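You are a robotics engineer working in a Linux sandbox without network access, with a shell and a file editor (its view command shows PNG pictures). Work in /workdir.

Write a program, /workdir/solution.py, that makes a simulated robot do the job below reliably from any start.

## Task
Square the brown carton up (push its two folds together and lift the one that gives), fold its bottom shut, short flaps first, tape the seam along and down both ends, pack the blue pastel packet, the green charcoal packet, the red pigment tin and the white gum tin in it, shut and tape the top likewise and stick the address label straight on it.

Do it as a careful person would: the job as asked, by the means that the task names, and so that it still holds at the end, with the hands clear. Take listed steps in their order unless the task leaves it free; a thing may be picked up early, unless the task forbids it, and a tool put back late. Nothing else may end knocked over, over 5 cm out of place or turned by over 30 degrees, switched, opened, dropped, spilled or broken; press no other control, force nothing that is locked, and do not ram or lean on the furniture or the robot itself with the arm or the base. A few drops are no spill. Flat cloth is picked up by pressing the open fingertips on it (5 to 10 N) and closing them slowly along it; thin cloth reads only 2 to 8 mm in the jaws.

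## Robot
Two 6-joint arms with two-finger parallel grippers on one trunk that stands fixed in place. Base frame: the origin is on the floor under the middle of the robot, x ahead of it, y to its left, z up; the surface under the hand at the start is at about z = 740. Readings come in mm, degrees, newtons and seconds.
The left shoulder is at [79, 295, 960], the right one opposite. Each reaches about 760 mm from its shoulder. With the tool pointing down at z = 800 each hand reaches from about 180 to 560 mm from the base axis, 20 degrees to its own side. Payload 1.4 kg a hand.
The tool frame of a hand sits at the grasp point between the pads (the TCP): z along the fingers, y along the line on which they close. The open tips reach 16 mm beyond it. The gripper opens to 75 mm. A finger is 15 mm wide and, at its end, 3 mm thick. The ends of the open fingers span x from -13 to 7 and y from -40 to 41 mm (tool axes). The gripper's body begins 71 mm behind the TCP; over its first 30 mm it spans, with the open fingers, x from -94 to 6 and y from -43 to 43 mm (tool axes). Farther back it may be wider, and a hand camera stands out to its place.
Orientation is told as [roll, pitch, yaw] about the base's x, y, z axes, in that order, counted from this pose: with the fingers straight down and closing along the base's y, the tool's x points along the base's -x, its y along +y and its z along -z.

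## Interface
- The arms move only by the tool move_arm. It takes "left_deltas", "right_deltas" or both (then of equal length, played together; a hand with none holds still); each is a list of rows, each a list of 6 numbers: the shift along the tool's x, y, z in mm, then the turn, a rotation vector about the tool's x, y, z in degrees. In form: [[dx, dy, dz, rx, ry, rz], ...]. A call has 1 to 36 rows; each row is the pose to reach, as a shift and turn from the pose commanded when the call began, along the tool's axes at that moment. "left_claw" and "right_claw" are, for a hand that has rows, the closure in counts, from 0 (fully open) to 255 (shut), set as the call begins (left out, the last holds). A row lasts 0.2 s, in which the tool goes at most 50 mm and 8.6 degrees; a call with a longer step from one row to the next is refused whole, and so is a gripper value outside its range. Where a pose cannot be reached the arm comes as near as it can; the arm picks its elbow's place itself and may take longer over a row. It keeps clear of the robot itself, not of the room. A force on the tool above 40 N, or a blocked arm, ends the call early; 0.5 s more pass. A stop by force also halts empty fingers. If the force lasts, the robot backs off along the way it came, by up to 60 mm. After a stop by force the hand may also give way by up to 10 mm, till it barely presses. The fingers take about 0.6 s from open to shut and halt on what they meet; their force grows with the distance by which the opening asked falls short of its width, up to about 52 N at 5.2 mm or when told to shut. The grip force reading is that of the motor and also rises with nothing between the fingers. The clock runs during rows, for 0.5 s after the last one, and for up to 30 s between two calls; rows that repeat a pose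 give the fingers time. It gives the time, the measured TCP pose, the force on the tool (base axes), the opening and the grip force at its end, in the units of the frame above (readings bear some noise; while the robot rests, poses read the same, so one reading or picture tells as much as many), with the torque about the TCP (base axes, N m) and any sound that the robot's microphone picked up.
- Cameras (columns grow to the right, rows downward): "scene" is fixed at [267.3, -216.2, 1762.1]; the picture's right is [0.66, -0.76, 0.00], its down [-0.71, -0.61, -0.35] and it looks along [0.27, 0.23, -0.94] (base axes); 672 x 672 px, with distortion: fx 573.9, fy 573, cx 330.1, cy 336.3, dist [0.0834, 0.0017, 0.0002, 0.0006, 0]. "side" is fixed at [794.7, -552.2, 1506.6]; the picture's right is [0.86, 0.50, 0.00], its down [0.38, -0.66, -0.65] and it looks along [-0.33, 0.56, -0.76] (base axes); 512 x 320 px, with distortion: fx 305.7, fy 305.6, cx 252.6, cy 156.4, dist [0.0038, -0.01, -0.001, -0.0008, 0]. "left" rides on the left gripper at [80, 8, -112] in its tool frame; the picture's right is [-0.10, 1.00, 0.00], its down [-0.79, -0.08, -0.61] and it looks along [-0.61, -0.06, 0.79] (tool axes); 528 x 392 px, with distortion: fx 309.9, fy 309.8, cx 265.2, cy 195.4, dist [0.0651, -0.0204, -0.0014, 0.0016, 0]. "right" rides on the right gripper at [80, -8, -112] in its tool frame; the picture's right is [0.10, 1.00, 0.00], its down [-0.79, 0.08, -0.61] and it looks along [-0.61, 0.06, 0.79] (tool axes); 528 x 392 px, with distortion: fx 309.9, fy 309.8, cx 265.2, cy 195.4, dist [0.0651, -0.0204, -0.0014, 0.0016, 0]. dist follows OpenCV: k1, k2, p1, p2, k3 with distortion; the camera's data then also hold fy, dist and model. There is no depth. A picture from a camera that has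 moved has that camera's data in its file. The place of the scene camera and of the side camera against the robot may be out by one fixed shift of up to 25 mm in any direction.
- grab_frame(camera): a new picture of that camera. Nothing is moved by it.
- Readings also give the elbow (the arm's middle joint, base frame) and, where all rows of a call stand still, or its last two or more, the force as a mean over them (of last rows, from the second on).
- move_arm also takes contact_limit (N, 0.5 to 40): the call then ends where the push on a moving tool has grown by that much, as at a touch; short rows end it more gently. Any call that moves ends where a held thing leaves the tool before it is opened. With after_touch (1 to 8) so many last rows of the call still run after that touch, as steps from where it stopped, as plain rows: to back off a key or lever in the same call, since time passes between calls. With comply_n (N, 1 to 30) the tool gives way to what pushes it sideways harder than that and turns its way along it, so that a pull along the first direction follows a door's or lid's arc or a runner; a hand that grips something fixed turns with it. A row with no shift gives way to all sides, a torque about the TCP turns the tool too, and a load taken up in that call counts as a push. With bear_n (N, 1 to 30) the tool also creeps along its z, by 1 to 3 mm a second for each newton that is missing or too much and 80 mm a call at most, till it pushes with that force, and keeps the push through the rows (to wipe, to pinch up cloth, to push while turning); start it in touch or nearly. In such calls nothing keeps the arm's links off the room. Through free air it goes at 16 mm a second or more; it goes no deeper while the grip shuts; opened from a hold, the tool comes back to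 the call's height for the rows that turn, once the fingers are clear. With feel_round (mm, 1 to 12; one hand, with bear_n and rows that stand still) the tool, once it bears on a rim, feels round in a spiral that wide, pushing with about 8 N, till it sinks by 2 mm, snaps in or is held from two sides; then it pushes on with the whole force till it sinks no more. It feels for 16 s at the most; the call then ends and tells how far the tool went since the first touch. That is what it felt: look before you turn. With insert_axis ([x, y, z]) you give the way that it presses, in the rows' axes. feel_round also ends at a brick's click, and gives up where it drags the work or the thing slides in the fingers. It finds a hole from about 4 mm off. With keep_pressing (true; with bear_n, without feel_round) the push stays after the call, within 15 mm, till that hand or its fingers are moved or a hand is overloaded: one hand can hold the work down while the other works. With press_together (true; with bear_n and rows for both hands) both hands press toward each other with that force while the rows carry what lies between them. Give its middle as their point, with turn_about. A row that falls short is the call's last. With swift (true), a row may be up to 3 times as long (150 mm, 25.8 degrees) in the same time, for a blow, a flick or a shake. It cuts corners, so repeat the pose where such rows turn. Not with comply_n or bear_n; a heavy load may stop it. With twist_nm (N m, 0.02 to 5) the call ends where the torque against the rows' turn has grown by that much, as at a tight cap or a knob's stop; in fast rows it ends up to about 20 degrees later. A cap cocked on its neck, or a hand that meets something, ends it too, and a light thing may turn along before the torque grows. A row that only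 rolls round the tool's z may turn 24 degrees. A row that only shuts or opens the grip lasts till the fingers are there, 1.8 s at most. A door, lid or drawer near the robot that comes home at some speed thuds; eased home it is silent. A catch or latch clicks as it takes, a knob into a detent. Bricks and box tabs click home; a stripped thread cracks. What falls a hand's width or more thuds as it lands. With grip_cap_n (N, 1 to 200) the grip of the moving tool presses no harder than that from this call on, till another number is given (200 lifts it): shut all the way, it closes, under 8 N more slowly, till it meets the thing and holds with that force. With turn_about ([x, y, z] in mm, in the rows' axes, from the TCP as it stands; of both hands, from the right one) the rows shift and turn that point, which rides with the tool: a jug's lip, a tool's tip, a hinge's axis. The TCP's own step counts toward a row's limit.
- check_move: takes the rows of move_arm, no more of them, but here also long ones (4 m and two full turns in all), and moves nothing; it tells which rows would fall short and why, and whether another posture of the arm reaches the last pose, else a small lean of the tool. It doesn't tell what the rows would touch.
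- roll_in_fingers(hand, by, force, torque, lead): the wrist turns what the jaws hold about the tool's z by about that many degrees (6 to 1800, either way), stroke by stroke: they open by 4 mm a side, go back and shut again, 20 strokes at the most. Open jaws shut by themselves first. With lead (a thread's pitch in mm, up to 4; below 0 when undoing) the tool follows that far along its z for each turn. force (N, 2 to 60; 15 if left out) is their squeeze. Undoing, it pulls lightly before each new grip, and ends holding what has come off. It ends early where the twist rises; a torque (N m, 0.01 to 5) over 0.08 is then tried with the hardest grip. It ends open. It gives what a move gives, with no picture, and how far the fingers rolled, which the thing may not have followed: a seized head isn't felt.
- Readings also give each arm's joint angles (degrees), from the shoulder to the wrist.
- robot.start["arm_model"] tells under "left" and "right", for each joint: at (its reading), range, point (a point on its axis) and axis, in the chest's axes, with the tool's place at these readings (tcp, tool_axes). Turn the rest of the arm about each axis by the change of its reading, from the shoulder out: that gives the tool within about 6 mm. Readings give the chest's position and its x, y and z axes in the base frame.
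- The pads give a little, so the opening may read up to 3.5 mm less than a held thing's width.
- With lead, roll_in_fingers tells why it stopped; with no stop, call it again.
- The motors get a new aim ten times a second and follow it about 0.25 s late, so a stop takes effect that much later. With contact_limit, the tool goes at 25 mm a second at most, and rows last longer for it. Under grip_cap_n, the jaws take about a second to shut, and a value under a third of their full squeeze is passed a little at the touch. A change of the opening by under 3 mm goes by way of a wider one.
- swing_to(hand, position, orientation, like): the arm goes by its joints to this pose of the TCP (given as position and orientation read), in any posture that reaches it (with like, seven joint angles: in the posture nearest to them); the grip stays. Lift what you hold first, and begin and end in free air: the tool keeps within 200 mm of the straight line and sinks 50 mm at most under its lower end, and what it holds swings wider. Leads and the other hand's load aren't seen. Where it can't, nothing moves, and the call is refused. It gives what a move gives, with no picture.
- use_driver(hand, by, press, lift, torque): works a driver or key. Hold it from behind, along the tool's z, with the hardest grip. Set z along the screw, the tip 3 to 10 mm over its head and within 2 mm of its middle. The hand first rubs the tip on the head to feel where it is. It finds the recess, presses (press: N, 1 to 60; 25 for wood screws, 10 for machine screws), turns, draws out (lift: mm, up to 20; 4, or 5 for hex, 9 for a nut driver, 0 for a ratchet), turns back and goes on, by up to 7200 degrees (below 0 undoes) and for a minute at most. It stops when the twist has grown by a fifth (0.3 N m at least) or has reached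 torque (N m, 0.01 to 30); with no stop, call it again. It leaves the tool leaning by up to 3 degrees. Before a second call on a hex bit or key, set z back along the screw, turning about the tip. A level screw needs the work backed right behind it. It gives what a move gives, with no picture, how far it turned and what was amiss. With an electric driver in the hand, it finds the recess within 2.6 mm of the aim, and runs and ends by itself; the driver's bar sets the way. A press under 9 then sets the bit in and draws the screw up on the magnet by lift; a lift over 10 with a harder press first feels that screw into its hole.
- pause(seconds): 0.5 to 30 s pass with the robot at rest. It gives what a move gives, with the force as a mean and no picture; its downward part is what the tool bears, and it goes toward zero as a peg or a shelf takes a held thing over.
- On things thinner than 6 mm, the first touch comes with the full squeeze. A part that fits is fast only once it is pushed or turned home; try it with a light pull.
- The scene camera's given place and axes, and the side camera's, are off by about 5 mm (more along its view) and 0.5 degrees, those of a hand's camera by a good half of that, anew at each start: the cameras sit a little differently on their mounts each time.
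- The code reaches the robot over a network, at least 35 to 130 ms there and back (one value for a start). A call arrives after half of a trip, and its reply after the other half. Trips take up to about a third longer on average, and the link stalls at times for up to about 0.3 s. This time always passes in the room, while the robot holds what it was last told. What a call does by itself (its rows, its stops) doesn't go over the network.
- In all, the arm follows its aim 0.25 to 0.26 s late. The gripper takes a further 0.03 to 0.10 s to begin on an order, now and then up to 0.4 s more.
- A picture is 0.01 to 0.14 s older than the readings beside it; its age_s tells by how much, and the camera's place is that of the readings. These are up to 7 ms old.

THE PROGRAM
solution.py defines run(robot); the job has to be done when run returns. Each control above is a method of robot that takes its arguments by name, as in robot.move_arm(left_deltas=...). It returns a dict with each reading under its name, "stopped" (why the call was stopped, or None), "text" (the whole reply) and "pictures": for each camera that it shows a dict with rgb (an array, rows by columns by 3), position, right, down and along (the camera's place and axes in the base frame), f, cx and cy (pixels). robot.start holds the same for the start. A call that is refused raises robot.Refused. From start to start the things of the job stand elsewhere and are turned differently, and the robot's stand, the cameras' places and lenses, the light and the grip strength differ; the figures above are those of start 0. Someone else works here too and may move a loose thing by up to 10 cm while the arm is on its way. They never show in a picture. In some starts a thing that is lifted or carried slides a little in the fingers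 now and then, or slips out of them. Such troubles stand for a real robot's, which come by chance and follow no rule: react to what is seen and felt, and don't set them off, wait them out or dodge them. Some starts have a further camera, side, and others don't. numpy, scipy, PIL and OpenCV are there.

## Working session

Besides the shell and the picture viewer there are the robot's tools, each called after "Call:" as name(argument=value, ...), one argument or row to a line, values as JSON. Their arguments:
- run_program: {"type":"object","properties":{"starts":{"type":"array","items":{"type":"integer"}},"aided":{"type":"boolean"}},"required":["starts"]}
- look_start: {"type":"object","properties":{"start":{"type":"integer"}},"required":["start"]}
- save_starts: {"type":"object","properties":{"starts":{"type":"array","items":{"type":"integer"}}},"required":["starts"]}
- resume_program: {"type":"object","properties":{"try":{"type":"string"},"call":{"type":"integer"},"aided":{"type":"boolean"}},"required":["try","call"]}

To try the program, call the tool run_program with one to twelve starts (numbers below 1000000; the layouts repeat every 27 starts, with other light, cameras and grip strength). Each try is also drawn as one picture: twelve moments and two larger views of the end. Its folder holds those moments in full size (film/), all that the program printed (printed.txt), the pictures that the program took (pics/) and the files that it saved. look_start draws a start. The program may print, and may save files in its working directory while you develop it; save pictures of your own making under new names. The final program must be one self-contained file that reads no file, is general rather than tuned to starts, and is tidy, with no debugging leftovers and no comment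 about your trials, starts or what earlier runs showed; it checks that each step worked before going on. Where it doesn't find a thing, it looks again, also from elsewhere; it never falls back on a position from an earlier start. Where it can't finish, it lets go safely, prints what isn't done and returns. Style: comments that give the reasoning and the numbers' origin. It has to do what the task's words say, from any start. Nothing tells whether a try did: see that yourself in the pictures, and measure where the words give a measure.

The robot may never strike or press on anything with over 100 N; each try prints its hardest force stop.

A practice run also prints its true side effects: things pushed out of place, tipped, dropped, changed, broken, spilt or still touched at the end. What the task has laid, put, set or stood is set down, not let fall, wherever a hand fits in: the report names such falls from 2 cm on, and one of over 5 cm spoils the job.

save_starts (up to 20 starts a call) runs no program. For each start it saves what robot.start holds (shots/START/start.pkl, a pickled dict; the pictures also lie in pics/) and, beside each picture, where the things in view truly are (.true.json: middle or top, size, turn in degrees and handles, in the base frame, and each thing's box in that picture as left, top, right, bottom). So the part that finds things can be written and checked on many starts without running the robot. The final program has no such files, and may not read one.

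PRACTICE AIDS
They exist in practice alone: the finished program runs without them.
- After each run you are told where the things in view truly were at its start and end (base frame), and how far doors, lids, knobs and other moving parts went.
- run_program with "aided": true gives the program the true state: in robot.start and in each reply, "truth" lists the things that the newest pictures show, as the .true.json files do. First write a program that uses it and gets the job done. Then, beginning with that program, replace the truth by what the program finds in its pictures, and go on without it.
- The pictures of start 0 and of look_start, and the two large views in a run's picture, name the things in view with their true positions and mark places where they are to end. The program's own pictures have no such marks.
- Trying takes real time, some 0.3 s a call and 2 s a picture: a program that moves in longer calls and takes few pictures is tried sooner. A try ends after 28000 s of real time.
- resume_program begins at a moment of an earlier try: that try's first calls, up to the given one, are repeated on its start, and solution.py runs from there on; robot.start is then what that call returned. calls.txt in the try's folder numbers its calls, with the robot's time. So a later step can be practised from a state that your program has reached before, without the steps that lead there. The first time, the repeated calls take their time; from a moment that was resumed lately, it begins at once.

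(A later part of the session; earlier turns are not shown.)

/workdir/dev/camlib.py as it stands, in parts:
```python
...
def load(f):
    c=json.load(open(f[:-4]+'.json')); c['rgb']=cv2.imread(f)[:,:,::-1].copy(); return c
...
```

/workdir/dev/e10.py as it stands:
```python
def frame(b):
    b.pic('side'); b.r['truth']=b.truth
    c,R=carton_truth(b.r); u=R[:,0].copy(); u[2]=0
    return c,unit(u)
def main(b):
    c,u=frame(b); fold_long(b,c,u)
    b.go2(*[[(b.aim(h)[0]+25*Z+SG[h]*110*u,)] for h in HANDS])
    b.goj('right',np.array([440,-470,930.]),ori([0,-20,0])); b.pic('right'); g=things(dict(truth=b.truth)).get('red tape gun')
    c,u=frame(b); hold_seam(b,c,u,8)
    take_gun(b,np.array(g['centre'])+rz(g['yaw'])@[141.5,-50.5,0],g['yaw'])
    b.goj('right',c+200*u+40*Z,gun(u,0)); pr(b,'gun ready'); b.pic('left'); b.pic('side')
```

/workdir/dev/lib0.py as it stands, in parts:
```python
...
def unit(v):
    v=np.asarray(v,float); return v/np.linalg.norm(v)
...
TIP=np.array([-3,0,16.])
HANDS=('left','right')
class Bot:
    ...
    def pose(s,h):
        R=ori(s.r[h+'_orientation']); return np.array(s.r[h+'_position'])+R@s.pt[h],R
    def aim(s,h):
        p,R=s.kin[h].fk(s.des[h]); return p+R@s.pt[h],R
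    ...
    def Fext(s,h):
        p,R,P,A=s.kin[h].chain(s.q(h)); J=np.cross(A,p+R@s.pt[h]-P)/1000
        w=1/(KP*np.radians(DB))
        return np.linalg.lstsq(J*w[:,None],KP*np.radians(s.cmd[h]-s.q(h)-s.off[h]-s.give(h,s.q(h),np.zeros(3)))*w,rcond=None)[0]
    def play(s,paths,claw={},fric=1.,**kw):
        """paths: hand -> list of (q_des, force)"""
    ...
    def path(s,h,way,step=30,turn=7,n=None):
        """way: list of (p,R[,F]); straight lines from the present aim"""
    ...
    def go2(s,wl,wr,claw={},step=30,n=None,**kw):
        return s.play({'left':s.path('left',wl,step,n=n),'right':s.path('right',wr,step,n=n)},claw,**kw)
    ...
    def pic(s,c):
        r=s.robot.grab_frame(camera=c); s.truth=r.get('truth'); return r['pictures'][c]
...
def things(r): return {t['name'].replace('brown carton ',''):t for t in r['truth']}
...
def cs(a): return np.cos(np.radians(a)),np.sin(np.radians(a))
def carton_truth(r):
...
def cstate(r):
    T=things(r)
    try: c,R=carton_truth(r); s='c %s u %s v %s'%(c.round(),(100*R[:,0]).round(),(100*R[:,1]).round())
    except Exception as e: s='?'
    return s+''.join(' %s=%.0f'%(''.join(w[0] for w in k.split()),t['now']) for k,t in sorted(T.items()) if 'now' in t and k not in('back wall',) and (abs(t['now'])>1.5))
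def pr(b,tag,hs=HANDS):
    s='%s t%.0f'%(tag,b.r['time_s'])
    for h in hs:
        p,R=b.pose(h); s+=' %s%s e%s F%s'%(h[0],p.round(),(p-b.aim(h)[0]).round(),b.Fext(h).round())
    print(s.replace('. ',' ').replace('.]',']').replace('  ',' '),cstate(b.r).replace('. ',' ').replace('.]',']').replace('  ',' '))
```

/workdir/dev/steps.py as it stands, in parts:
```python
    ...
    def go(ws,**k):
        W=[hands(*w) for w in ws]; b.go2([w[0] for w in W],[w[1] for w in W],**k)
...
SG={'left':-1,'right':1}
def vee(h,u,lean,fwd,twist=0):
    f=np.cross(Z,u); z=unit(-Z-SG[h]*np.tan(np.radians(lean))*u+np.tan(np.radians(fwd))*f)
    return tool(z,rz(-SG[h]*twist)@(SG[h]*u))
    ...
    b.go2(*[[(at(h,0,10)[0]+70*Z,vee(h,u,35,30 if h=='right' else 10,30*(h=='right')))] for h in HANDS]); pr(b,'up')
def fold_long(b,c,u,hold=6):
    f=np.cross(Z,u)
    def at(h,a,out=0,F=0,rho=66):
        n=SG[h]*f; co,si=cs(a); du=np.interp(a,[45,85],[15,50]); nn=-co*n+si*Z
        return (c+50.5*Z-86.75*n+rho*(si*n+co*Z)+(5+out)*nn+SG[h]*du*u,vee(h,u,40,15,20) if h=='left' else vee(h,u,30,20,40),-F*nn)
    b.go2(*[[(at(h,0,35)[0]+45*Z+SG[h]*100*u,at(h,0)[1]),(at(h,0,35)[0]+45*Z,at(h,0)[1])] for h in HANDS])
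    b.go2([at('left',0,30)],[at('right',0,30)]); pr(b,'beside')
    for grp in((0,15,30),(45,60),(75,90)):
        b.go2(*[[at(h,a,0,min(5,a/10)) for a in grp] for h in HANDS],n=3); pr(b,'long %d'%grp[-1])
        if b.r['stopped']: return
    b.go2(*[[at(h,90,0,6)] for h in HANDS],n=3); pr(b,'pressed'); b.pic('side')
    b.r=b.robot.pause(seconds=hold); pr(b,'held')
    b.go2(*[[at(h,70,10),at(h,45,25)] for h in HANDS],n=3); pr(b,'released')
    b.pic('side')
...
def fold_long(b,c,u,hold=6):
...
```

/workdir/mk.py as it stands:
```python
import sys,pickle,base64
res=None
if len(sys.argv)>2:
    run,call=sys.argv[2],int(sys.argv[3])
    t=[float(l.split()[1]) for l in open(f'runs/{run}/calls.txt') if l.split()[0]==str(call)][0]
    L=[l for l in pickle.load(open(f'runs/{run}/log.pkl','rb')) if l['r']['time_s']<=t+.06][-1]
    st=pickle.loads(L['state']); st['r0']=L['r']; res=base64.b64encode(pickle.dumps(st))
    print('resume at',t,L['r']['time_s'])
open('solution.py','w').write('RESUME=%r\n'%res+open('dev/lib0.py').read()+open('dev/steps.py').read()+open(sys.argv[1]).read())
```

Call:
resume_program(
  try="018_start6",
  call=40,
  aided=true,
)

```text
start 6: the program ran to its end; ended at 137 s after 32 calls; force stops 0; side effects: parcel left bottom is still touched; parcel back bottom is still touched; parcel gun is still touched; parcel front bottom is still touched; picture: runs/022_start6/film.png
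truly, at the start (base frame, mm): brown carton middle [455.0, -65.0, 742.0], turned -90.0 degrees; blue pastel packet middle [427.0, 185.0, 752.0], turned 106.0 degrees; brown carton inside top [410.0, -65.0, 828.0], turned -90.0 degrees; green charcoal packet middle [335.0, 150.0, 751.0], turned -94.0 degrees; red pigment tin middle [531.0, 276.0, 761.0], turned -90.0 degrees; white gum tin middle [603.0, 266.0, 758.0], turned -108.0 degrees; address label middle [620.0, 155.0, 815.0], turned -90.0 degrees; brown carton left bottom flap middle [365.0, -30.0, 749.0], turned to 0.0 degrees (shut 90.0, open 0.0); brown carton front bottom flap middle [361.0, -65.0, 742.0], turned to 0.0 degrees (shut 90.0, open 0.0); brown carton back bottom flap middle [361.0, -235.0, 752.0], turned to 0.0 degrees (shut 90.0, open 0.0); brown carton left wall middle [455.0, -30.0, 749.0], turned to 2.0 degrees (shut 90.0, open 0.0); brown carton right bottom flap middle [365.0, -270.0, 745.0], turned to -0.0 degrees (shut 90.0, open 0.0); brown carton back wall middle [455.0, -235.0, 752.0], turned to 178.0 degrees (shut 90.0, open 0.0); label feeder middle [646.0, 155.0, 777.0], turned -90.0 degrees; brown carton right wall middle [455.0, -270.0, 745.0], turned to 2.0 degrees (shut 90.0, open 0.0); brown carton left top flap middle [545.0, -30.0, 749.0], turned to 0.0 degrees (shut 90.0, open 0.0)
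truly, at the end (base frame, mm): brown carton middle [374.0, -152.0, 876.0], turned -41.0 degrees; blue pastel packet middle [427.0, 185.0, 752.0], turned 106.0 degrees; brown carton inside top [432.0, -87.0, 921.0], turned -41.0 degrees; green charcoal packet middle [335.0, 150.0, 751.0], turned -94.0 degrees; red pigment tin middle [531.0, 276.0, 761.0], turned -90.0 degrees; white gum tin middle [603.0, 266.0, 758.0], turned -108.0 degrees; address label middle [620.0, 155.0, 815.0], turned -90.0 degrees; brown carton left bottom flap middle [373.0, -37.0, 912.0], turned to 104.5 degrees (shut 90.0, open 0.0); brown carton left wall middle [343.0, -8.0, 876.0], turned to 87.7 degrees (shut 90.0, open 0.0); red tape gun middle [620.0, -259.0, 1054.0], turned 33.0 degrees; brown carton back bottom flap middle [466.0, -58.0, 927.0], turned to 90.5 degrees (shut 90.0, open 0.0); brown carton front bottom flap middle [378.0, -148.0, 970.0], turned to 7.3 degrees (shut 90.0, open 0.0); brown carton back wall middle [494.0, -26.0, 876.0], turned to 92.3 degrees (shut 90.0, open 0.0); brown carton left top flap middle [343.0, -9.0, 786.0], turned to 0.8 degrees (shut 90.0, open 0.0); brown carton right bottom flap middle [495.0, -140.0, 917.0], turned to 98.7 degrees (shut 90.0, open 0.0); brown carton front top flap middle [375.0, -151.0, 783.0], turned to 0.9 degrees (shut 90.0, open 0.0)
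truly, parts that move: brown carton left bottom flap turns from 90 (shut) to 0 (open) degrees: 0 at the start, 0 to 107.5 on the way, 104.5 at the end; brown carton front bottom flap turns from 90 (shut) to 0 (open) degrees: 0 at the start, 0 to 31.8 on the way, 7.3 at the end; brown carton back bottom flap turns from 90 (shut) to 0 (open) degrees: 0 at the start, 0 to 90.5 on the way, 90.5 at the end; brown carton left wall turns from 90 (shut) to 0 (open) degrees: 2 at the start, 2 to 87.7 on the way, 87.7 at the end; brown carton right bottom flap turns from 90 (shut) to 0 (open) degrees: -0 at the start, -0 to 107.6 on the way, 98.7 at the end; brown carton back wall turns from 90 (shut) to 0 (open) degrees: 178 at the start, 92.3 to 178 on the way, 92.3 at the end; brown carton right wall turns from 90 (shut) to 0 (open) degrees: 2 at the start, 2 to 87.7 on the way, 87.7 at the end; brown carton left top flap turns from 90 (shut) to 0 (open) degrees: 0 at the start, 0 to 0.8 on the way, 0.8 at the end
 c [ 409 -109 876] u [ 37 -93  0] v [ -0  -0 -100] lbf=108 lw=88 rbf=108 rw=88
long 20 t88 l[481 -42 978] e[ 5 7 -4] F[-2 -2 -1] r[ 343 -172 980] e[-0 -4 -2] F[ 2 2 -3] c [ 407 -109 876] u [ 42 -91 -0] v [ -0  -0 -100] bbf=12 fbf=12 lbf=104 lw=88 rbf=104 rw=88
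long 40 t90 l[449 -51 968] e[ 3 11 -8] F[-4 -3 -1] r[ 371 -163 972] e[-2 -8 -4] F[ 4 3 -5] c [ 408 -108 876] u [ 52 -85 -0] v [  0  0 -100] bbf=31 fbf=27 lbf=104 lw=88 rbf=104 rw=88
long 50 t91 l[447 -52 966] e[11 12 -5] F[-6 -3 -3] r[ 372 -165 962] e[-12 -12 -8] F[ 6 2 -3] c [ 409 -108 876] u [ 52 -85  0] v [  0  0 -100] bbf=34 fbf=31 lbf=104 lw=88 rbf=104 rw=88
long 60 t93 l[438 -52 956] e[10 11 -6] F[-6 -3 -4] r[ 373 -166 955] e[-18 -12 -7] F[ 6 3 -3] c [ 411 -103 876] u [ 55 -84  0] v [  0  0 -100] bbf=50 fbf=32 lbf=104 lw=88 rbf=104 rw=88
long 70 t94 l[417 -55 938] e[ -5  7 -15] F[-3 -1 -5] r[ 389 -164 943] e[-8 -9 -9] F[ 4 2 -5] c [430 -93 876] u [ 62 -79 -0] v [ -0  0 -100] bbf=79 fbf=30 ftf=-3 lbf=104 lw=88 rbf=104 rw=88
long 80 t95 l[412 -51 927] e[ -6 10 -15] F[-2 -1 -6] r[ 395 -163 940] e[-7 -6 -2] F[ 3 2 -8] c [432 -88 876] u [ 66 -75 -0] v [ -0  0 -100] bbf=87 fbf=29 ftf=-2 lbf=99 lw=88 rbf=99 rw=88
long 90 t96 l[415 -50 926] e[ 1 8 -5] F[ 0 -1 -9] r[ 394 -165 936] e[-11 -5  5] F[ 2  2 -13] c [432 -88 876] u [ 66 -75 -0] v [ -0  0 -100] bbf=87 fbf=31 ftf=-2 lbf=99 lw=88 rbf=99 rw=88
held t103 l[416 -49 926] e[ 1 9 -5] F[-0 -1 -8] r[ 394 -165 935] e[-11 -6  4] F[ 2  2 -13] c [432 -88 876] u [ 66 -75 -0] v [ -0  0 -100] bbf=87 fbf=31 ftf=-2 lbf=99 lw=88 rbf=99 rw=88
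released t106 l[450 -62 995] e[ 1 -1 1] F[-1 1 0] r[ 370 -162 991] e[ 1 -5 -3] F[-1 -0 4] c [440 -84 876] u [ 72 -69  0] v [  0  0 -100] bbf=51 btf=2 fbf=15 lbf=98 lw=88 rbf=99 rw=88
UNREACHABLE right [ 404.6 -261.3 1018.3] [20.3 -8.8 18.9] [ -2.5  26.1  61.5  88.   68.  -22.8] 39
seam held t114 l[375 -20 919] e[ -7  9 -12] F[ 2 -2 -11] c [434 -89 876] u [ 74 -67 -0] v [ -0  -0 -100] bbf=90 fbf=8 lbf=103 lw=88 rbf=99
gun turned by 17.0
gun gripped 21.8 t126 r[ 432 -523 765] e[-5 5 -1] F[-0 -1 -0] c [434 -89 876] u [ 74 -67 -0] v [ -0  0 -100] bbf=90 fbf=7 lbf=104 lw=88 rbf=99
{'name': 'red tape gun', 'centre': [470.0, -490.0, 880.0], 'size': [307.0, 125.0, 58.0], 'yaw': 29.0, 'tilt': 1, 'foot_top_z': [849.0, 912.0], 'handles': [[396.0, -550.0, 882.0]]}
gun ready t137 l[375 -21 918] e[ -7  9 -12] F[ 2 -2 -10] r[ 579 -222 907] e[ -6  0 -10] F[1 1 1] c [434 -89 876] u [ 74 -67 -0] v [ -0  0 -100] bbf=90 fbf=7 lbf=104 lw=88 rbf=99
```

```bash
cd /workdir && grep -n pause runs/022_start6/calls.txt; cat > dev/e12.py <<'E'
def cf(b):
    c,R=carton_truth(b.r); u=R[:,0].copy(); u[2]=0; u=unit(u); return c,u,np.cross(Z,u)
def main(b):
    c,u,f=cf(b); h='right'
    pl,RL=b.pose('left'); b.go('left',pl,b.aim('left')[1],-13*Z)
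    p,R=b.pose(h); b.go(h,p-15*f+10*Z,b.aim(h)[1]); b.pt[h]=TIP.copy()
    R=vee(h,u,30,20,40)
    dr=lambda a: cs(a)[1]*f+cs(a)[0]*Z
    def hinge(): c,u,f=cf(b); return c+50.5*Z-86.75*f+15*u
    b.go(h,hinge()+68*dr(15)+15*dr(-75),R); pr(b,'start')
    N=0
    def ang(): return things(b.r)['front bottom flap']['now']
    for k in range(34):
        c,u,f=cf(b); a=ang(); p=b.pose(h)[0]-hinge(); Fe=b.Fext(h)
        print(k,'a %.1f tip angle %.1f rho %.0f  N %.1f  T %.1f Fu %.1f Ncmd %.1f'%(a,np.degrees(np.arctan2(p@f,p[2])),np.hypot(p@f,p[2]),Fe@dr(a+90),Fe@dr(a),Fe@u,N),cstate(b.r))
        if a>88: break
        N+=.7 if k<2 or a-a0<4 else -.3 if a-a0>8 else 0
        a0=a
        b.play({h:b.path(h,[(hinge()+68*dr(a+4)+5*dr(a-86),R,N*dr(a+94))],n=2)})
    b.pic('side'); b.r=b.robot.pause(seconds=4)
    for k in range(10):
        c,u,f=cf(b); a=ang(); p=b.pose(h)[0]-hinge(); Fe=b.Fext(h)
        print(k,'a %.1f tip angle %.1f rho %.0f  N %.1f  T %.1f Fu %.1f Ncmd %.1f'%(a,np.degrees(np.arctan2(p@f,p[2])),np.hypot(p@f,p[2]),Fe@dr(a+90),Fe@dr(a),Fe@u,N),cstate(b.r))
        N=max(N-1,0)
        b.play({h:b.path(h,[(hinge()+68*dr(a-4)+5*dr(a-94),R,N*dr(a+86))],n=2)})
E
python3 mk.py dev/e12.py 022_start6 $(grep pause runs/022_start6/calls.txt | tail -1 | cut -d' ' -f1)
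```

```text
11:11 27.4 s pause
36:36 75.8 s pause
52:52 103.3 s pause
resume at 103.3 96.5
```

Call:
resume_program(
  try="022_start6",
  call=52,
  aided=true,
)

```text
start 6: the program ran to its end; ended at 153 s after 42 calls; force stops 0; side effects: parcel back bottom is still touched; parcel front bottom is still touched; picture: runs/023_start6/film.png
truly, at the start (base frame, mm): brown carton middle [455.0, -65.0, 742.0], turned -90.0 degrees; blue pastel packet middle [427.0, 185.0, 752.0], turned 106.0 degrees; brown carton inside top [410.0, -65.0, 828.0], turned -90.0 degrees; green charcoal packet middle [335.0, 150.0, 751.0], turned -94.0 degrees; red pigment tin middle [531.0, 276.0, 761.0], turned -90.0 degrees; white gum tin middle [603.0, 266.0, 758.0], turned -108.0 degrees; address label middle [620.0, 155.0, 815.0], turned -90.0 degrees; brown carton left bottom flap middle [365.0, -30.0, 749.0], turned to 0.0 degrees (shut 90.0, open 0.0); brown carton front bottom flap middle [361.0, -65.0, 742.0], turned to 0.0 degrees (shut 90.0, open 0.0); brown carton back bottom flap middle [361.0, -235.0, 752.0], turned to 0.0 degrees (shut 90.0, open 0.0); brown carton left wall middle [455.0, -30.0, 749.0], turned to 2.0 degrees (shut 90.0, open 0.0); brown carton right bottom flap middle [365.0, -270.0, 745.0], turned to -0.0 degrees (shut 90.0, open 0.0); brown carton back wall middle [455.0, -235.0, 752.0], turned to 178.0 degrees (shut 90.0, open 0.0); label feeder middle [646.0, 155.0, 777.0], turned -90.0 degrees; brown carton right wall middle [455.0, -270.0, 745.0], turned to 2.0 degrees (shut 90.0, open 0.0); brown carton left top flap middle [545.0, -30.0, 749.0], turned to 0.0 degrees (shut 90.0, open 0.0)
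truly, at the end (base frame, mm): brown carton middle [393.0, -144.0, 876.0], turned -36.0 degrees; blue pastel packet middle [427.0, 185.0, 752.0], turned 106.0 degrees; brown carton inside top [444.0, -74.0, 921.0], turned -36.0 degrees; green charcoal packet middle [335.0, 150.0, 751.0], turned -94.0 degrees; red pigment tin middle [531.0, 276.0, 761.0], turned -90.0 degrees; white gum tin middle [603.0, 266.0, 758.0], turned -108.0 degrees; address label middle [620.0, 155.0, 815.0], turned -90.0 degrees; brown carton left bottom flap middle [381.0, -30.0, 917.0], turned to 98.5 degrees (shut 90.0, open 0.0); brown carton front bottom flap middle [418.0, -109.0, 926.0], turned to 90.5 degrees (shut 90.0, open 0.0); brown carton right bottom flap middle [511.0, -121.0, 916.0], turned to 99.3 degrees (shut 90.0, open 0.0); brown carton back bottom flap middle [474.0, -42.0, 927.0], turned to 90.5 degrees (shut 90.0, open 0.0); brown carton left wall middle [348.0, -4.0, 876.0], turned to 87.7 degrees (shut 90.0, open 0.0); brown carton back wall middle [500.0, -7.0, 876.0], turned to 92.3 degrees (shut 90.0, open 0.0); brown carton right wall middle [545.0, -147.0, 876.0], turned to 87.7 degrees (shut 90.0, open 0.0); brown carton left top flap middle [348.0, -4.0, 786.0], turned to 0.8 degrees (shut 90.0, open 0.0); brown carton front top flap middle [396.0, -140.0, 782.0], turned to 6.6 degrees (shut 90.0, open 0.0)
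truly, parts that move: brown carton left bottom flap turns from 90 (shut) to 0 (open) degrees: 0 at the start, 0 to 107.5 on the way, 98.5 at the end; brown carton front bottom flap turns from 90 (shut) to 0 (open) degrees: 0 at the start, 0 to 90.5 on the way, 90.5 at the end; brown carton back bottom flap turns from 90 (shut) to 0 (open) degrees: 0 at the start, 0 to 90.5 on the way, 90.5 at the end; brown carton left wall turns from 90 (shut) to 0 (open) degrees: 2 at the start, 2 to 87.7 on the way, 87.7 at the end; brown carton right bottom flap turns from 90 (shut) to 0 (open) degrees: -0 at the start, -0 to 107.6 on the way, 99.3 at the end; brown carton back wall turns from 90 (shut) to 0 (open) degrees: 178 at the start, 92.3 to 178 on the way, 92.3 at the end; brown carton right wall turns from 90 (shut) to 0 (open) degrees: 2 at the start, 2 to 87.7 on the way, 87.7 at the end; brown carton left top flap turns from 90 (shut) to 0 (open) degrees: 0 at the start, 0 to 0.8 on the way, 0.8 at the end
0 Ncmd 15.1 c [457. -61. 876.] u [ 80. -59.   0.] v [  -0.   -1. -100.] bbf=90 btf=10 fbf=47 lbf=98 lw=88 rbf=99 rw=88
24 a 50.4 tip angle 52.6 rho 65  N 17.0  T -0.9 Fu 0.0 Ncmd 15.8 c [458. -60. 876.] u [ 80. -59.   0.] v [  -0.   -1. -100.] bbf=90 btf=11 fbf=50 lbf=98 lw=88 rbf=99 rw=88
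25 a 54.6 tip angle 56.4 rho 66  N 18.1  T -0.6 Fu -0.1 Ncmd 16.5 c [458. -60. 876.] u [ 80. -59.   0.] v [  -0.   -1. -100.] bbf=90 btf=11 fbf=55 lbf=98 lw=88 rbf=99 rw=88
26 a 83.6 tip angle 82.2 rho 75  N 9.7  T 3.9 Fu 0.2 Ncmd 16.5 c [454. -65. 876.] u [ 81. -59.   0.] v [  -0.   -1. -100.] bbf=90 btf=7 fbf=84 lbf=98 lw=88 rbf=99 rw=88
27 a 90.5 tip angle 90.4 rho 80  N 16.7  T 0.4 Fu -0.5 Ncmd 16.2 c [450. -69. 876.] u [ 80. -59.  -0.] v [  -0.   -0. -100.] bbf=90 fbf=90 ftf=2 lbf=98 lw=88 rbf=99 rw=88
0 a 90.5 tip angle 90.4 rho 80  N 16.5  T 0.3 Fu -0.5 Ncmd 16.2 c [450. -69. 876.] u [ 80. -59.  -0.] v [  -0.   -0. -100.] bbf=90 fbf=90 ftf=2 lbf=98 lw=88 rbf=99 rw=88
1 a 90.5 tip angle 90.0 rho 79  N 9.9  T -0.6 Fu -0.2 Ncmd 15.2 c [448. -72. 876.] u [ 80. -59.  -0.] v [  -0.   -0. -100.] bbf=90 fbf=90 ftf=4 lbf=98 lw=88 rbf=99 rw=88
2 a 90.5 tip angle 89.8 rho 78  N 7.3  T -1.7 Fu 0.0 Ncmd 14.2 c [447. -73. 876.] u [ 80. -59.  -0.] v [  -0.    0. -100.] bbf=90 fbf=90 ftf=5 lbf=98 lw=88 rbf=99 rw=88
3 a 90.5 tip angle 89.7 rho 78  N 6.9  T -1.5 Fu -0.1 Ncmd 13.2 c [447. -73. 876.] u [ 80. -59.  -0.] v [  -0.    0. -100.] bbf=90 fbf=90 ftf=5 lbf=98 lw=88 rbf=99 rw=88
4 a 90.5 tip angle 89.7 rho 79  N 6.4  T -1.5 Fu -0.1 Ncmd 12.2 c [447. -74. 876.] u [ 80. -59.  -0.] v [  -0.    0. -100.] bbf=90 fbf=90 ftf=6 lbf=98 lw=88 rbf=99 rw=88
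5 a 90.5 tip angle 89.5 rho 78  N 5.2  T -2.6 Fu -0.6 Ncmd 11.2 c [446. -75. 876.] u [ 80. -59.  -0.] v [  -0.    0. -100.] bbf=90 fbf=90 ftf=6 lbf=98 lw=88 rbf=99 rw=88
6 a 90.5 tip angle 89.2 rho 79  N 4.6  T -1.7 Fu -0.1 Ncmd 10.2 c [446. -75. 876.] u [ 80. -59.  -0.] v [  -0.    0. -100.] bbf=90 fbf=90 ftf=6 lbf=98 lw=88 rbf=99 rw=88
7 a 90.5 tip angle 89.1 rho 79  N 3.6  T -1.9 Fu -0.0 Ncmd 9.2 c [446. -75. 876.] u [ 80. -59.  -0.] v [  -0.    0. -100.] bbf=90 fbf=90 ftf=6 lbf=98 lw=88 rbf=99 rw=88
8 a 90.5 tip angle 88.9 rho 79  N 3.0  T -1.9 Fu -0.2 Ncmd 8.2 c [446. -75. 876.] u [ 80. -59.  -0.] v [  -0.    0. -100.] bbf=90 fbf=90 ftf=6 lbf=98 lw=88 rbf=99 rw=88
9 a 90.5 tip angle 88.8 rho 79  N 2.0  T -2.0 Fu -0.2 Ncmd 7.2 c [446. -75. 876.] u [ 80. -59.  -0.] v [  -0.    0. -100.] bbf=90 fbf=90 ftf=6 lbf=98 lw=88 rbf=99 rw=88
```

```bash
cd /workdir && cat runs/023_start6/printed.txt | sed 's/\. / /g; s/\.\]/]/g' | cut -c1-200
```

```text
start t108 l[417 -44 920] e[ 0 5 -7] F[ -2  1 -10] r[ 380 -155 993] e[ 1 -2 -3] F[-1 1 -0] c [431 -88 876] u [ 66 -75  0] v [ -0  -0 -100] bbf=90 btf=4 fbf=15 lbf=99 lw=88 rbf=99 rw=88
0 a 15.2 tip angle 3.3 rho 66  N 0.4  T -0.2 Fu -1.5 Ncmd 0.0 c [431 -88 876] u [ 66 -75   0] v [  -0   -0 -100] bbf=90 btf=4 fbf=15 lbf=99 lw=88 rbf=99 rw=88
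1 a 18.0 tip angle 14.6 rho 64  N 1.4  T -0.4 Fu 0.1 Ncmd 0.7 c [431 -88 876] u [ 66 -75   0] v [  -0   -0 -100] bbf=90 btf=4 fbf=18 lbf=99 lw=88 rbf=99 rw=88
2 a 20.0 tip angle 17.1 rho 64  N 2.6  T -0.9 Fu -0.3 Ncmd 1.4 c [431 -88 876] u [ 66 -75   0] v [  -0   -0 -100] bbf=90 btf=4 fbf=20 lbf=99 lw=88 rbf=99 rw=88
3 a 21.8 tip angle 19.2 rho 64  N 3.4  T -1.0 Fu -0.2 Ncmd 2.1 c [431 -88 876] u [ 66 -75   0] v [  -0   -0 -100] bbf=90 btf=4 fbf=22 lbf=98 lw=88 rbf=99 rw=88
4 a 23.4 tip angle 21.2 rho 64  N 3.9  T -1.0 Fu -0.3 Ncmd 2.8 c [431 -88 876] u [ 66 -75   0] v [  -0   -0 -100] bbf=90 btf=4 fbf=23 lbf=98 lw=88 rbf=99 rw=88
5 a 26.0 tip angle 24.1 rho 64  N 5.2  T -1.6 Fu -0.6 Ncmd 3.5 c [431 -88 876] u [ 66 -75   0] v [  -0   -0 -100] bbf=90 btf=4 fbf=26 lbf=98 lw=88 rbf=99 rw=88
6 a 28.1 tip angle 26.4 rho 64  N 5.4  T -1.1 Fu -0.3 Ncmd 4.2 c [432 -88 876] u [ 66 -75   0] v [  -0   -0 -100] bbf=90 btf=4 fbf=28 lbf=98 lw=88 rbf=99 rw=88
7 a 30.6 tip angle 29.3 rho 64  N 5.6  T -0.7 Fu -0.2 Ncmd 4.9 c [433 -87 876] u [ 66 -75   0] v [  -0   -0 -100] bbf=90 btf=5 fbf=31 lbf=98 lw=88 rbf=99 rw=88
8 a 30.9 tip angle 29.8 rho 64  N 7.0  T -1.6 Fu -0.4 Ncmd 5.6 c [436 -85 876] u [ 67 -75   0] v [  -0   -0 -100] bbf=90 btf=6 fbf=31 lbf=98 lw=88 rbf=99 rw=88
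9 a 30.9 tip angle 29.8 rho 64  N 7.2  T -2.1 Fu -0.9 Ncmd 6.3 c [436 -84 876] u [ 67 -74   0] v [  -0   -0 -100] bbf=90 btf=7 fbf=31 lbf=98 lw=88 rbf=99 rw=88
10 a 30.9 tip angle 30.0 rho 64  N 7.8  T -2.1 Fu -1.0 Ncmd 7.0 c [437 -83 876] u [ 67 -74   0] v [  -0   -0 -100] bbf=90 btf=7 fbf=31 lbf=98 lw=88 rbf=99 rw=88
11 a 30.9 tip angle 30.0 rho 64  N 8.4  T -2.1 Fu -0.8 Ncmd 7.7 c [437 -83 876] u [ 67 -74   0] v [  -0   -0 -100] bbf=90 btf=7 fbf=31 lbf=98 lw=88 rbf=99 rw=88
12 a 31.0 tip angle 30.1 rho 64  N 8.8  T -1.8 Fu -0.7 Ncmd 8.4 c [437 -83 876] u [ 67 -74   0] v [  -0   -0 -100] bbf=90 btf=7 fbf=31 lbf=98 lw=88 rbf=99 rw=88
13 a 31.0 tip angle 30.2 rho 64  N 9.5  T -2.0 Fu -0.8 Ncmd 9.1 c [438 -82 876] u [ 67 -74   0] v [  -0   -1 -100] bbf=90 btf=8 fbf=31 lbf=98 lw=88 rbf=99 rw=88
14 a 31.0 tip angle 30.9 rho 65  N 10.1  T -2.1 Fu -0.6 Ncmd 9.8 c [440 -80 876] u [ 68 -73   0] v [  -0   -1 -100] bbf=90 btf=9 fbf=31 lbf=98 lw=88 rbf=99 rw=88
15 a 31.1 tip angle 31.2 rho 65  N 10.5  T -1.8 Fu -0.6 Ncmd 10.5 c [440 -80 876] u [ 68 -73   0] v [  -0   -1 -100] bbf=90 btf=9 fbf=31 lbf=98 lw=88 rbf=99 rw=88
16 a 31.2 tip angle 31.2 rho 64  N 11.2  T -2.0 Fu -0.6 Ncmd 11.2 c [442 -78 876] u [ 69 -73   0] v [  -0   -1 -100] bbf=90 btf=10 fbf=31 lbf=98 lw=88 rbf=99 rw=88
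17 a 31.6 tip angle 31.9 rho 64  N 11.7  T -2.0 Fu -0.4 Ncmd 11.9 c [444 -76 876] u [ 70 -71   0] v [  -0   -1 -100] bbf=90 btf=10 fbf=32 lbf=98 lw=88 rbf=99 rw=88
18 a 32.2 tip angle 32.5 rho 65  N 11.9  T -1.8 Fu -0.2 Ncmd 12.6 c [447 -72 876] u [ 72 -69   0] v [  -1   -1 -100] bbf=90 btf=11 fbf=32 lbf=98 lw=88 rbf=99 rw=88
19 a 33.2 tip angle 33.9 rho 65  N 12.7  T -1.9 Fu -0.2 Ncmd 13.3 c [450 -69 876] u [ 74 -67   0] v [  -0   -1 -100] bbf=90 btf=11 fbf=33 lbf=98 lw=88 rbf=99 rw=88
20 a 35.3 tip angle 36.2 rho 65  N 12.3  T -1.1 Fu -0.1 Ncmd 14.0 c [452 -65 876] u [ 77 -63   0] v [  -0   -1 -100] bbf=90 btf=10 fbf=35 lbf=98 lw=88 rbf=99 rw=88
21 a 43.9 tip angle 45.5 rho 65  N 10.1  T 1.0 Fu 0.1 Ncmd 14.7 c [456 -64 876] u [ 80 -60   0] v [  -0   -1 -100] bbf=90 btf=9 fbf=44 lbf=98 lw=88 rbf=99 rw=88
22 a 45.3 tip angle 47.4 rho 65  N 13.9  T -0.9 Fu 0.2 Ncmd 14.4 c [457 -61 876] u [ 80 -59   0] v [  -0   -1 -100] bbf=90 btf=10 fbf=45 lbf=98 lw=88 rbf=99 rw=88
23 a 47.2 tip angle 49.3 rho 65  N 14.7  T -0.7 Fu 0.0 Ncmd 15.1 c [457 -61 876] u [ 80 -59   0] v [  -0   -1 -100] bbf=90 btf=10 fbf=47 lbf=98 lw=88 rbf=99 rw=88
24 a 50.4 tip angle 52.6 rho 65  N 17.0  T -0.9 Fu 0.0 Ncmd 15.8 c [458 -60 876] u [ 80 -59   0] v [  -0   -1 -100] bbf=90 btf=11 fbf=50 lbf=98 lw=88 rbf=99 rw=88
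25 a 54.6 tip angle 56.4 rho 66  N 18.1  T -0.6 Fu -0.1 Ncmd 16.5 c [458 -60 876] u [ 80 -59   0] v [  -0   -1 -100] bbf=90 btf=11 fbf=55 lbf=98 lw=88 rbf=99 rw=88
26 a 83.6 tip angle 82.2 rho 75  N 9.7  T 3.9 Fu 0.2 Ncmd 16.5 c [454 -65 876] u [ 81 -59   0] v [  -0   -1 -100] bbf=90 btf=7 fbf=84 lbf=98 lw=88 rbf=99 rw=88
27 a 90.5 tip angle 90.4 rho 80  N 16.7  T 0.4 Fu -0.5 Ncmd 16.2 c [450 -69 876] u [ 80 -59  -0] v [  -0   -0 -100] bbf=90 fbf=90 ftf=2 lbf=98 lw=88 rbf=99 rw=88
0 a 90.5 tip angle 90.4 rho 80  N 16.5  T 0.3 Fu -0.5 Ncmd 16.2 c [450 -69 876] u [ 80 -59  -0] v [  -0   -0 -100] bbf=90 fbf=90 ftf=2 lbf=98 lw=88 rbf=99 rw=88
1 a 90.5 tip angle 90.0 rho 79  N 9.9  T -0.6 Fu -0.2 Ncmd 15.2 c [448 -72 876] u [ 80 -59  -0] v [  -0   -0 -100] bbf=90 fbf=90 ftf=4 lbf=98 lw=88 rbf=99 rw=88
2 a 90.5 tip angle 89.8 rho 78  N 7.3  T -1.7 Fu 0.0 Ncmd 14.2 c [447 -73 876] u [ 80 -59  -0] v [  -0    0 -100] bbf=90 fbf=90 ftf=5 lbf=98 lw=88 rbf=99 rw=88
3 a 90.5 tip angle 89.7 rho 78  N 6.9  T -1.5 Fu -0.1 Ncmd 13.2 c [447 -73 876] u [ 80 -59  -0] v [  -0    0 -100] bbf=90 fbf=90 ftf=5 lbf=98 lw=88 rbf=99 rw=88
4 a 90.5 tip angle 89.7 rho 79  N 6.4  T -1.5 Fu -0.1 Ncmd 12.2 c [447 -74 876] u [ 80 -59  -0] v [  -0    0 -100] bbf=90 fbf=90 ftf=6 lbf=98 lw=88 rbf=99 rw=88
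5 a 90.5 tip angle 89.5 rho 78  N 5.2  T -2.6 Fu -0.6 Ncmd 11.2 c [446 -75 876] u [ 80 -59  -0] v [  -0    0 -100] bbf=90 fbf=90 ftf=6 lbf=98 lw=88 rbf=99 rw=88
6 a 90.5 tip angle 89.2 rho 79  N 4.6  T -1.7 Fu -0.1 Ncmd 10.2 c [446 -75 876] u [ 80 -59  -0] v [  -0    0 -100] bbf=90 fbf=90 ftf=6 lbf=98 lw=88 rbf=99 rw=88
7 a 90.5 tip angle 89.1 rho 79  N 3.6  T -1.9 Fu -0.0 Ncmd 9.2 c [446 -75 876] u [ 80 -59  -0] v [  -0    0 -100] bbf=90 fbf=90 ftf=6 lbf=98 lw=88 rbf=99 rw=88
8 a 90.5 tip angle 88.9 rho 79  N 3.0  T -1.9 Fu -0.2 Ncmd 8.2 c [446 -75 876] u [ 80 -59  -0] v [  -0    0 -100] bbf=90 fbf=90 ftf=6 lbf=98 lw=88 rbf=99 rw=88
9 a 90.5 tip angle 88.8 rho 79  N 2.0  T -2.0 Fu -0.2 Ncmd 7.2 c [446 -75 876] u [ 80 -59  -0] v [  -0    0 -100] bbf=90 fbf=90 ftf=6 lbf=98 lw=88 rbf=99 rw=88
```

```bash
cd /workdir && cat > /tmp/a.py <<'E'
import sys,pickle,json; sys.path.insert(0,'dev')
RESUME=None
exec(open('dev/lib0.py').read())
L=pickle.load(open('runs/023_start6/log.pkl','rb'))
for i in (12,-1):
    r=L[i]['r']; c,R=carton_truth(r)
    for k,t in things(r).items():
        if 'flap' in k or 'wall' in k or 'carton' in k or 'inside' in k:
            print(k,t.get('now'),'size',t['size'],'c',R.T@(t['centre']-c),'piv',R.T@(t['pivot']-c) if 'pivot' in t else None,{a:b for a,b in t.items() if a not in('name','centre','size','pivot','now','axis')})
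    print()
E
python3 /tmp/a.py
```

```text
brown carton None size [240.0, 101.0, 4.0] c [ -2.6   0.6 -86.9] piv None {'yaw': -48.0, 'tilt': 90, 'foot_top_z': [826.0, 927.0]}Traceback (most recent call last):
  File "/tmp/a.py", line 9, in <module>
    print(k,t.get('now'),'size',t['size'],'c',R.T@(t['centre']-c),'piv',R.T@(t['pivot']-c) if 'pivot' in t else None,{a:b for a,b in t.items() if a not in('name','centre','size','pivot','now','axis')})
                                                   ~^^^^^^^^^^
KeyError: 'centre'
```

```bash
cd /workdir && sed -i "s/        if 'flap' in k or/        if 'centre' not in t: print(k,t); continue\n        if 'flap' in k or/" /tmp/a.py && python3 /tmp/a.py
```

```text
brown carton None size [240.0, 101.0, 4.0] c [ -2.6   0.6 -86.9] piv None {'yaw': -48.0, 'tilt': 90, 'foot_top_z': [826.0, 927.0]}
inside {'name': 'brown carton inside', 'top': [434.0, -81.0, 921.0], 'size': [228.0, 158.0], 'yaw': -48.0}Traceback (most recent call last):
  File "/tmp/a.py", line 10, in <module>
    print(k,t.get('now'),'size',t['size'],'c',R.T@(t['centre']-c),'piv',R.T@(t['pivot']-c) if 'pivot' in t else None,{a:b for a,b in t.items() if a not in('name','centre','size','pivot','now','axis')})
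                                ~^^^^^^^^
KeyError: 'size'
```

```bash
cd /workdir && sed -i "s/'size',t\['size'\],//" /tmp/a.py && python3 /tmp/a.py
```

```text
brown carton None c [ -2.6   0.6 -86.9] piv None {'yaw': -48.0, 'tilt': 90, 'foot_top_z': [826.0, 927.0]}
inside {'name': 'brown carton inside', 'top': [434.0, -81.0, 921.0], 'size': [228.0, 158.0], 'yaw': -48.0}
left bottom flap 98.2 c [-79.2 -41.   -1.8] piv [-122.5  -47.1   -0.6] {'handles': [[425.0, -35.0, 912.0]], 'moves': 'turns', 'shut_open': [90.0, 0.0]}
front bottom flap 30.9 c [ -2.9 -87.5 -65.3] piv [ -2.5 -50.4 -87.1] {'handles': [[373.0, -84.0, 994.0]], 'moves': 'turns', 'shut_open': [90.0, 0.0]}
back bottom flap 90.5 c [  2.6 -50.   44.2] piv [  2.5 -51.2  87.4] {'handles': [[471.0, -109.0, 926.0]], 'moves': 'turns', 'shut_open': [90.0, 0.0]}
left wall 87.7 c [-121.8   -0.1   -1. ] piv [-117.8   -0.5   84.1] {'moves': 'turns', 'shut_open': [90.0, 0.0]}
back wall 92.3 c [ 1.7 -0.2 86.9] piv [122.1   0.1  86.1] {'moves': 'turns', 'shut_open': [90.0, 0.0]}
right bottom flap 99.4 c [ 79.2 -39.6   2.2] piv [121.  -46.5   0.8] {'handles': [[448.0, -132.0, 910.0]], 'moves': 'turns', 'shut_open': [90.0, 0.0]}
right wall 87.7 c [120.9   0.5   1. ] piv [116.9   0.9 -84.1] {'moves': 'turns', 'shut_open': [90.0, 0.0]}
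left top flap 0.8 c [-122.    89.9   -0.6] piv [-121.9   46.9   -0.8] {'handles': [[354.0, 5.0, 751.0]], 'moves': 'turns', 'shut_open': [90.0, 0.0]}
back top flap 6.8 c [ 1.8 93.8 81.6] piv [ 1.6 50.8 87.1] {'handles': [[495.0, -34.0, 748.0]], 'moves': 'turns', 'shut_open': [90.0, 0.0]}

brown carton None c [ -1.9   0.1 -86.7] piv None {'yaw': -36.0, 'tilt': 90, 'foot_top_z': [825.0, 927.0]}
inside {'name': 'brown carton inside', 'top': [444.0, -74.0, 921.0], 'size': [228.0, 158.0], 'yaw': -36.0}
left bottom flap 98.5 c [-79.4 -40.8  -2.2] piv [-121.4  -46.8   -0.9] {'handles': [[425.0, -30.0, 911.0]], 'moves': 'turns', 'shut_open': [90.0, 0.0]}
front bottom flap 90.5 c [ -2.7 -49.9 -43.7] piv [ -2.  -50.9 -86.7] {'handles': [[407.0, -58.0, 926.0]], 'moves': 'turns', 'shut_open': [90.0, 0.0]}
right bottom flap 99.3 c [ 79.3 -40.1   1.9] piv [122.  -47.2   1.2] {'handles': [[468.0, -121.0, 910.0]], 'moves': 'turns', 'shut_open': [90.0, 0.0]}
back bottom flap 90.5 c [  2.5 -51.   43.5] piv [  2.6 -51.   87.1] {'handles': [[486.0, -93.0, 926.0]], 'moves': 'turns', 'shut_open': [90.0, 0.0]}
left wall 87.7 c [-121.3    0.2   -0.8] piv [-117.9    0.2   83.7] {'moves': 'turns', 'shut_open': [90.0, 0.0]}
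back wall 92.3 c [ 2.7 -0.  87.1] piv [122.7  -0.2  86.2] {'moves': 'turns', 'shut_open': [90.0, 0.0]}
right wall 87.7 c [122.1  -0.2   1.3] piv [117.9  -0.1 -83.9] {'moves': 'turns', 'shut_open': [90.0, 0.0]}
left top flap 0.8 c [-121.2   90.2   -0.8] piv [-121.2   47.2   -0.8] {'handles': [[349.0, -4.0, 752.0]], 'moves': 'turns', 'shut_open': [90.0, 0.0]}
front top flap 6.6 c [ -1.7  94.1 -81.6] piv [ -1.8  51.1 -86.6] {'handles': [[398.0, -136.0, 748.0]], 'moves': 'turns', 'shut_open': [90.0, 0.0]}
```

```bash
cd /workdir
python3 - <<'E'
s=open('dev/steps.py').read()
i=s.index('def fold_long')
s=s[:i]+'''def fold_long(b,c,u,hold=5):
    f=np.cross(Z,u)
    RH={'right':vee('right',u,28,12,25),'left':vee('left',u,38,10,0)}; S={'left':30,'right':15}
    def dr(h,a): return cs(a)[1]*SG[h]*f+cs(a)[0]*Z
    hinge={h:c+50.5*Z-86.75*SG[h]*f for h in HANDS}
    def at(h,a,out=0,k=0,up=0):
        s=max(a,S[h]); N=k*(150*min(1,a/10)+6*a)/np.interp(a-S[h],[-5,5],[87,63])
        p=hinge[h]+87*dr(h,a)-24*dr(h,s)+4*dr(h,a-90)-out*SG[h]*f+up*Z+SG[h]*np.interp(a,[45,80],[12,35])*u
        return p,RH[h],N*dr(h,s+90)
    def ang(h):
        p=b.pose(h)[0]-hinge[h]; r=np.hypot(p@f,p[2])
        return np.degrees(np.arctan2(SG[h]*p@f,p[2])+4/r),r
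    b.go2(*[[(at(h,0,15,0,40)[0]+SG[h]*100*u,at(h,0)[1]),at(h,0,20,0,40)] for h in HANDS])
    b.go2(*[[at(h,0,20)] for h in HANDS]); pr(b,'beside')
    b.go2(*[[at(h,a,0,1) for a in(0,10,20,30)] for h in HANDS],n=3); pr(b,'long 30')
    k={h:1 for h in HANDS}; a=30
    for i in range(10):
        m={h:ang(h) for h in HANDS}; print(np.array(m['left']),np.array(m['right']),k)
        if min(m[h][0] for h in HANDS)>84: break
        for h in HANDS: k[h]=round(float(np.clip(k[h]+(a-m[h][0])/60,.6,1.7)),2)
        a=min(90,min(m[h][0] for h in HANDS)+15)
        b.go2(*[[at(h,a,0,k[h])] for h in HANDS],n=4); pr(b,'long %d'%a)
        if b.r['stopped']: return
    b.pic('side')
    b.r=b.robot.pause(seconds=hold); pr(b,'held')
    b.go2(*[[at(h,80,0,.4),at(h,60,0,0,5),(at(h,50,10,0,15)[0]+SG[h]*20*u,)] for h in HANDS],n=3); pr(b,'released')
    b.pic('side')
'''
open('dev/steps.py','w').write(s)
E
python3 mk.py dev/e10.py 018_start6 40
```

```text
resume at 80.7 80.5
```

Call:
resume_program(
  try="018_start6",
  call=40,
  aided=true,
)

```text
start 6: the program crashed; ended at 116 s after 22 calls; force stops 0; side effects: none; picture: runs/024_start6/film.png
truly, at the start (base frame, mm): brown carton middle [455.0, -65.0, 742.0], turned -90.0 degrees; blue pastel packet middle [427.0, 185.0, 752.0], turned 106.0 degrees; brown carton inside top [410.0, -65.0, 828.0], turned -90.0 degrees; green charcoal packet middle [335.0, 150.0, 751.0], turned -94.0 degrees; red pigment tin middle [531.0, 276.0, 761.0], turned -90.0 degrees; white gum tin middle [603.0, 266.0, 758.0], turned -108.0 degrees; address label middle [620.0, 155.0, 815.0], turned -90.0 degrees; brown carton left bottom flap middle [365.0, -30.0, 749.0], turned to 0.0 degrees (shut 90.0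, open 0.0); brown carton front bottom flap middle [361.0, -65.0, 742.0], turned to 0.0 degrees (shut 90.0, open 0.0); brown carton back bottom flap middle [361.0, -235.0, 752.0], turned to 0.0 degrees (shut 90.0, open 0.0); brown carton left wall middle [455.0, -30.0, 749.0], turned to 2.0 degrees (shut 90.0, open 0.0); brown carton right bottom flap middle [365.0, -270.0, 745.0], turned to -0.0 degrees (shut 90.0, open 0.0); brown carton back wall middle [455.0, -235.0, 752.0], turned to 178.0 degrees (shut 90.0, open 0.0); label feeder middle [646.0, 155.0, 777.0], turned -90.0 degrees; brown carton right wall middle [455.0, -270.0, 745.0], turned to 2.0 degrees (shut 90.0, open 0.0); brown carton left top flap middle [545.0, -30.0, 749.0], turned to 0.0 degrees (shut 90.0, open 0.0)
truly, at the end (base frame, mm): brown carton middle [381.0, -136.0, 876.0], turned -63.0 degrees; blue pastel packet middle [427.0, 185.0, 752.0], turned 106.0 degrees; brown carton inside top [458.0, -96.0, 921.0], turned -63.0 degrees; green charcoal packet middle [335.0, 150.0, 751.0], turned -94.0 degrees; red pigment tin middle [531.0, 276.0, 761.0], turned -90.0 degrees; white gum tin middle [603.0, 266.0, 758.0], turned -108.0 degrees; address label middle [620.0, 155.0, 815.0], turned -90.0 degrees; brown carton left bottom flap middle [422.0, -29.0, 917.0], turned to 98.2 degrees (shut 90.0, open 0.0); brown carton left wall middle [404.0, 9.0, 876.0], turned to 87.7 degrees (shut 90.0, open 0.0); red tape gun middle [474.0, -486.0, 769.0], turned 10.0 degrees; brown carton back bottom flap middle [515.0, -74.0, 961.0], turned to 37.8 degrees (shut 90.0, open 0.0); brown carton front bottom flap middle [388.0, -132.0, 970.0], turned to 11.0 degrees (shut 90.0, open 0.0); brown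 carton back wall middle [538.0, -62.0, 876.0], turned to 92.3 degrees (shut 90.0, open 0.0); brown carton left top flap middle [404.0, 9.0, 787.0], turned to 0.8 degrees (shut 90.0, open 0.0); brown carton right bottom flap middle [498.0, -169.0, 917.0], turned to 98.7 degrees (shut 90.0, open 0.0); brown carton right wall middle [516.0, -207.0, 876.0], turned to 87.7 degrees (shut 90.0, open 0.0)
truly, parts that move: brown carton left bottom flap turns from 90 (shut) to 0 (open) degrees: 0 at the start, 0 to 107.5 on the way, 98.2 at the end; brown carton front bottom flap turns from 90 (shut) to 0 (open) degrees: 0 at the start, 0 to 25 on the way, 11 at the end; brown carton back bottom flap turns from 90 (shut) to 0 (open) degrees: 0 at the start, 0 to 70.9 on the way, 37.8 at the end; brown carton left wall turns from 90 (shut) to 0 (open) degrees: 2 at the start, 2 to 87.7 on the way, 87.7 at the end; brown carton right bottom flap turns from 90 (shut) to 0 (open) degrees: -0 at the start, -0 to 107.6 on the way, 98.7 at the end; brown carton back wall turns from 90 (shut) to 0 (open) degrees: 178 at the start, 92.3 to 178 on the way, 92.3 at the end; brown carton right wall turns from 90 (shut) to 0 (open) degrees: 2 at the start, 2 to 87.7 on the way, 87.7 at the end; brown carton left top flap turns from 90 (shut) to 0 (open) degrees: 0 at the start, 0 to 0.8 on the way, 0.8 at the end
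r[ 357 -146 969] e[-17 -9 -4] F[10 4 -8] c [ 421 -102 876] u [ 40 -92  0] v [  0  0 -100] bbf=46 btf=6 fbf=25 ftf=-4 lbf=98 lw=88 rbf=99 rw=88
[41.7 38.2] [34.4 48.2] {'left': 1.51, 'right': 1.7}
long 49 t95 l[458 -61 952] e[ 15 18 -19] F[-10 -4 -4] r[ 356 -146 964] e[-21 -8 -7] F[10 4 -6] c [ 423 -102 876] u [ 40 -92 -0] v [ -0  -0 -100] bbf=54 btf=7 fbf=24 ftf=-4 lbf=98 lw=88 rbf=99 rw=88
[51.3 34.5] [36.3 43.7] {'left': 1.59, 'right': 1.7}
long 51 t97 l[457 -60 947] e[ 16 19 -23] F[-11 -4 -4] r[ 355 -147 961] e[-24 -8 -9] F[10 3 -6] c [ 425 -101 876] u [ 40 -92  0] v [ -1  -0 -100] bbf=60 btf=8 fbf=20 ftf=-4 lbf=98 lw=88 rbf=99 rw=88
[58.5 31.9] [38.4 40.1] {'left': 1.56, 'right': 1.7}
long 53 t98 l[456 -58 944] e[ 17 20 -24] F[-10 -4 -4] r[ 355 -146 958] e[-25 -7 -10] F[10 3 -5] c [ 426 -100 876] u [ 40 -92  0] v [ -0  -0 -100] bbf=64 btf=9 fbf=19 ftf=-4 lbf=98 lw=88 rbf=99 rw=88
[63.7 29.6] [41.9 37.7] {'left': 1.44, 'right': 1.7}
long 56 t100 l[457 -56 941] e[ 22 21 -24] F[-10 -3 -3] r[ 356 -146 954] e[-28 -5 -11] F[10 2 -5] c [428 -99 876] u [ 40 -92  0] v [ -1  -0 -100] bbf=68 btf=10 fbf=20 ftf=-4 lbf=98 lw=88 rbf=99 rw=88
[67.8 26.6] [46.6 35.6] {'left': 1.27, 'right': 1.7}
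long 61 t101 l[459 -51 937] e[ 27 24 -23] F[-10 -3 -2] r[ 356 -144 948] e[-31 -2 -12] F[10 1 -4] c [431 -98 875] u [ 40 -92  0] v [ -1  -0 -100] bbf=71 btf=12 fbf=20 ftf=-4 lbf=98 lw=88 rbf=99 rw=88
[72.8 21.9] [55.4 32. ] {'left': 1.09, 'right': 1.7}
long 70 t103 l[460 -49 939] e[ 34 23 -13] F[-10 -3 -2] r[ 357 -145 947] e[-37  1 -5] F[ 9 -0 -10] c [431 -98 875] u [ 40 -92 -0] v [ -1  -0 -100] bbf=68 btf=12 fbf=20 ftf=-4 lbf=98 lw=88 rbf=99 rw=88
held t108 l[459 -48 939] e[ 34 23 -13] F[-10 -2 -2] r[ 357 -145 947] e[-36  1 -5] F[ 9 -0 -10] c [431 -98 875] u [ 40 -92 -0] v [ -1  -0 -100] bbf=68 btf=12 fbf=21 ftf=-4 lbf=98 lw=88 rbf=99 rw=88
released t111 l[444 -56 984] e[ 0 0 -2] F[-2 2 4] r[ 375 -160 984] e[-1 1 -2] F[-1 -2 8] c [459 -99 876] u [ 45 -89 -0] v [ -0  0 -100] bbf=38 fbf=11 lbf=98 lw=88 rbf=99 rw=88
Traceback (most recent call last):
  File "solution.py", line 171, in run
    try: main(b)
         ~~~~^^^
  File "solution.py", line 323, in main
    c,u=frame(b); hold_seam(b,c,u,8)
                  ^^^^^^^^^
NameError: name 'hold_seam' is not defined
```

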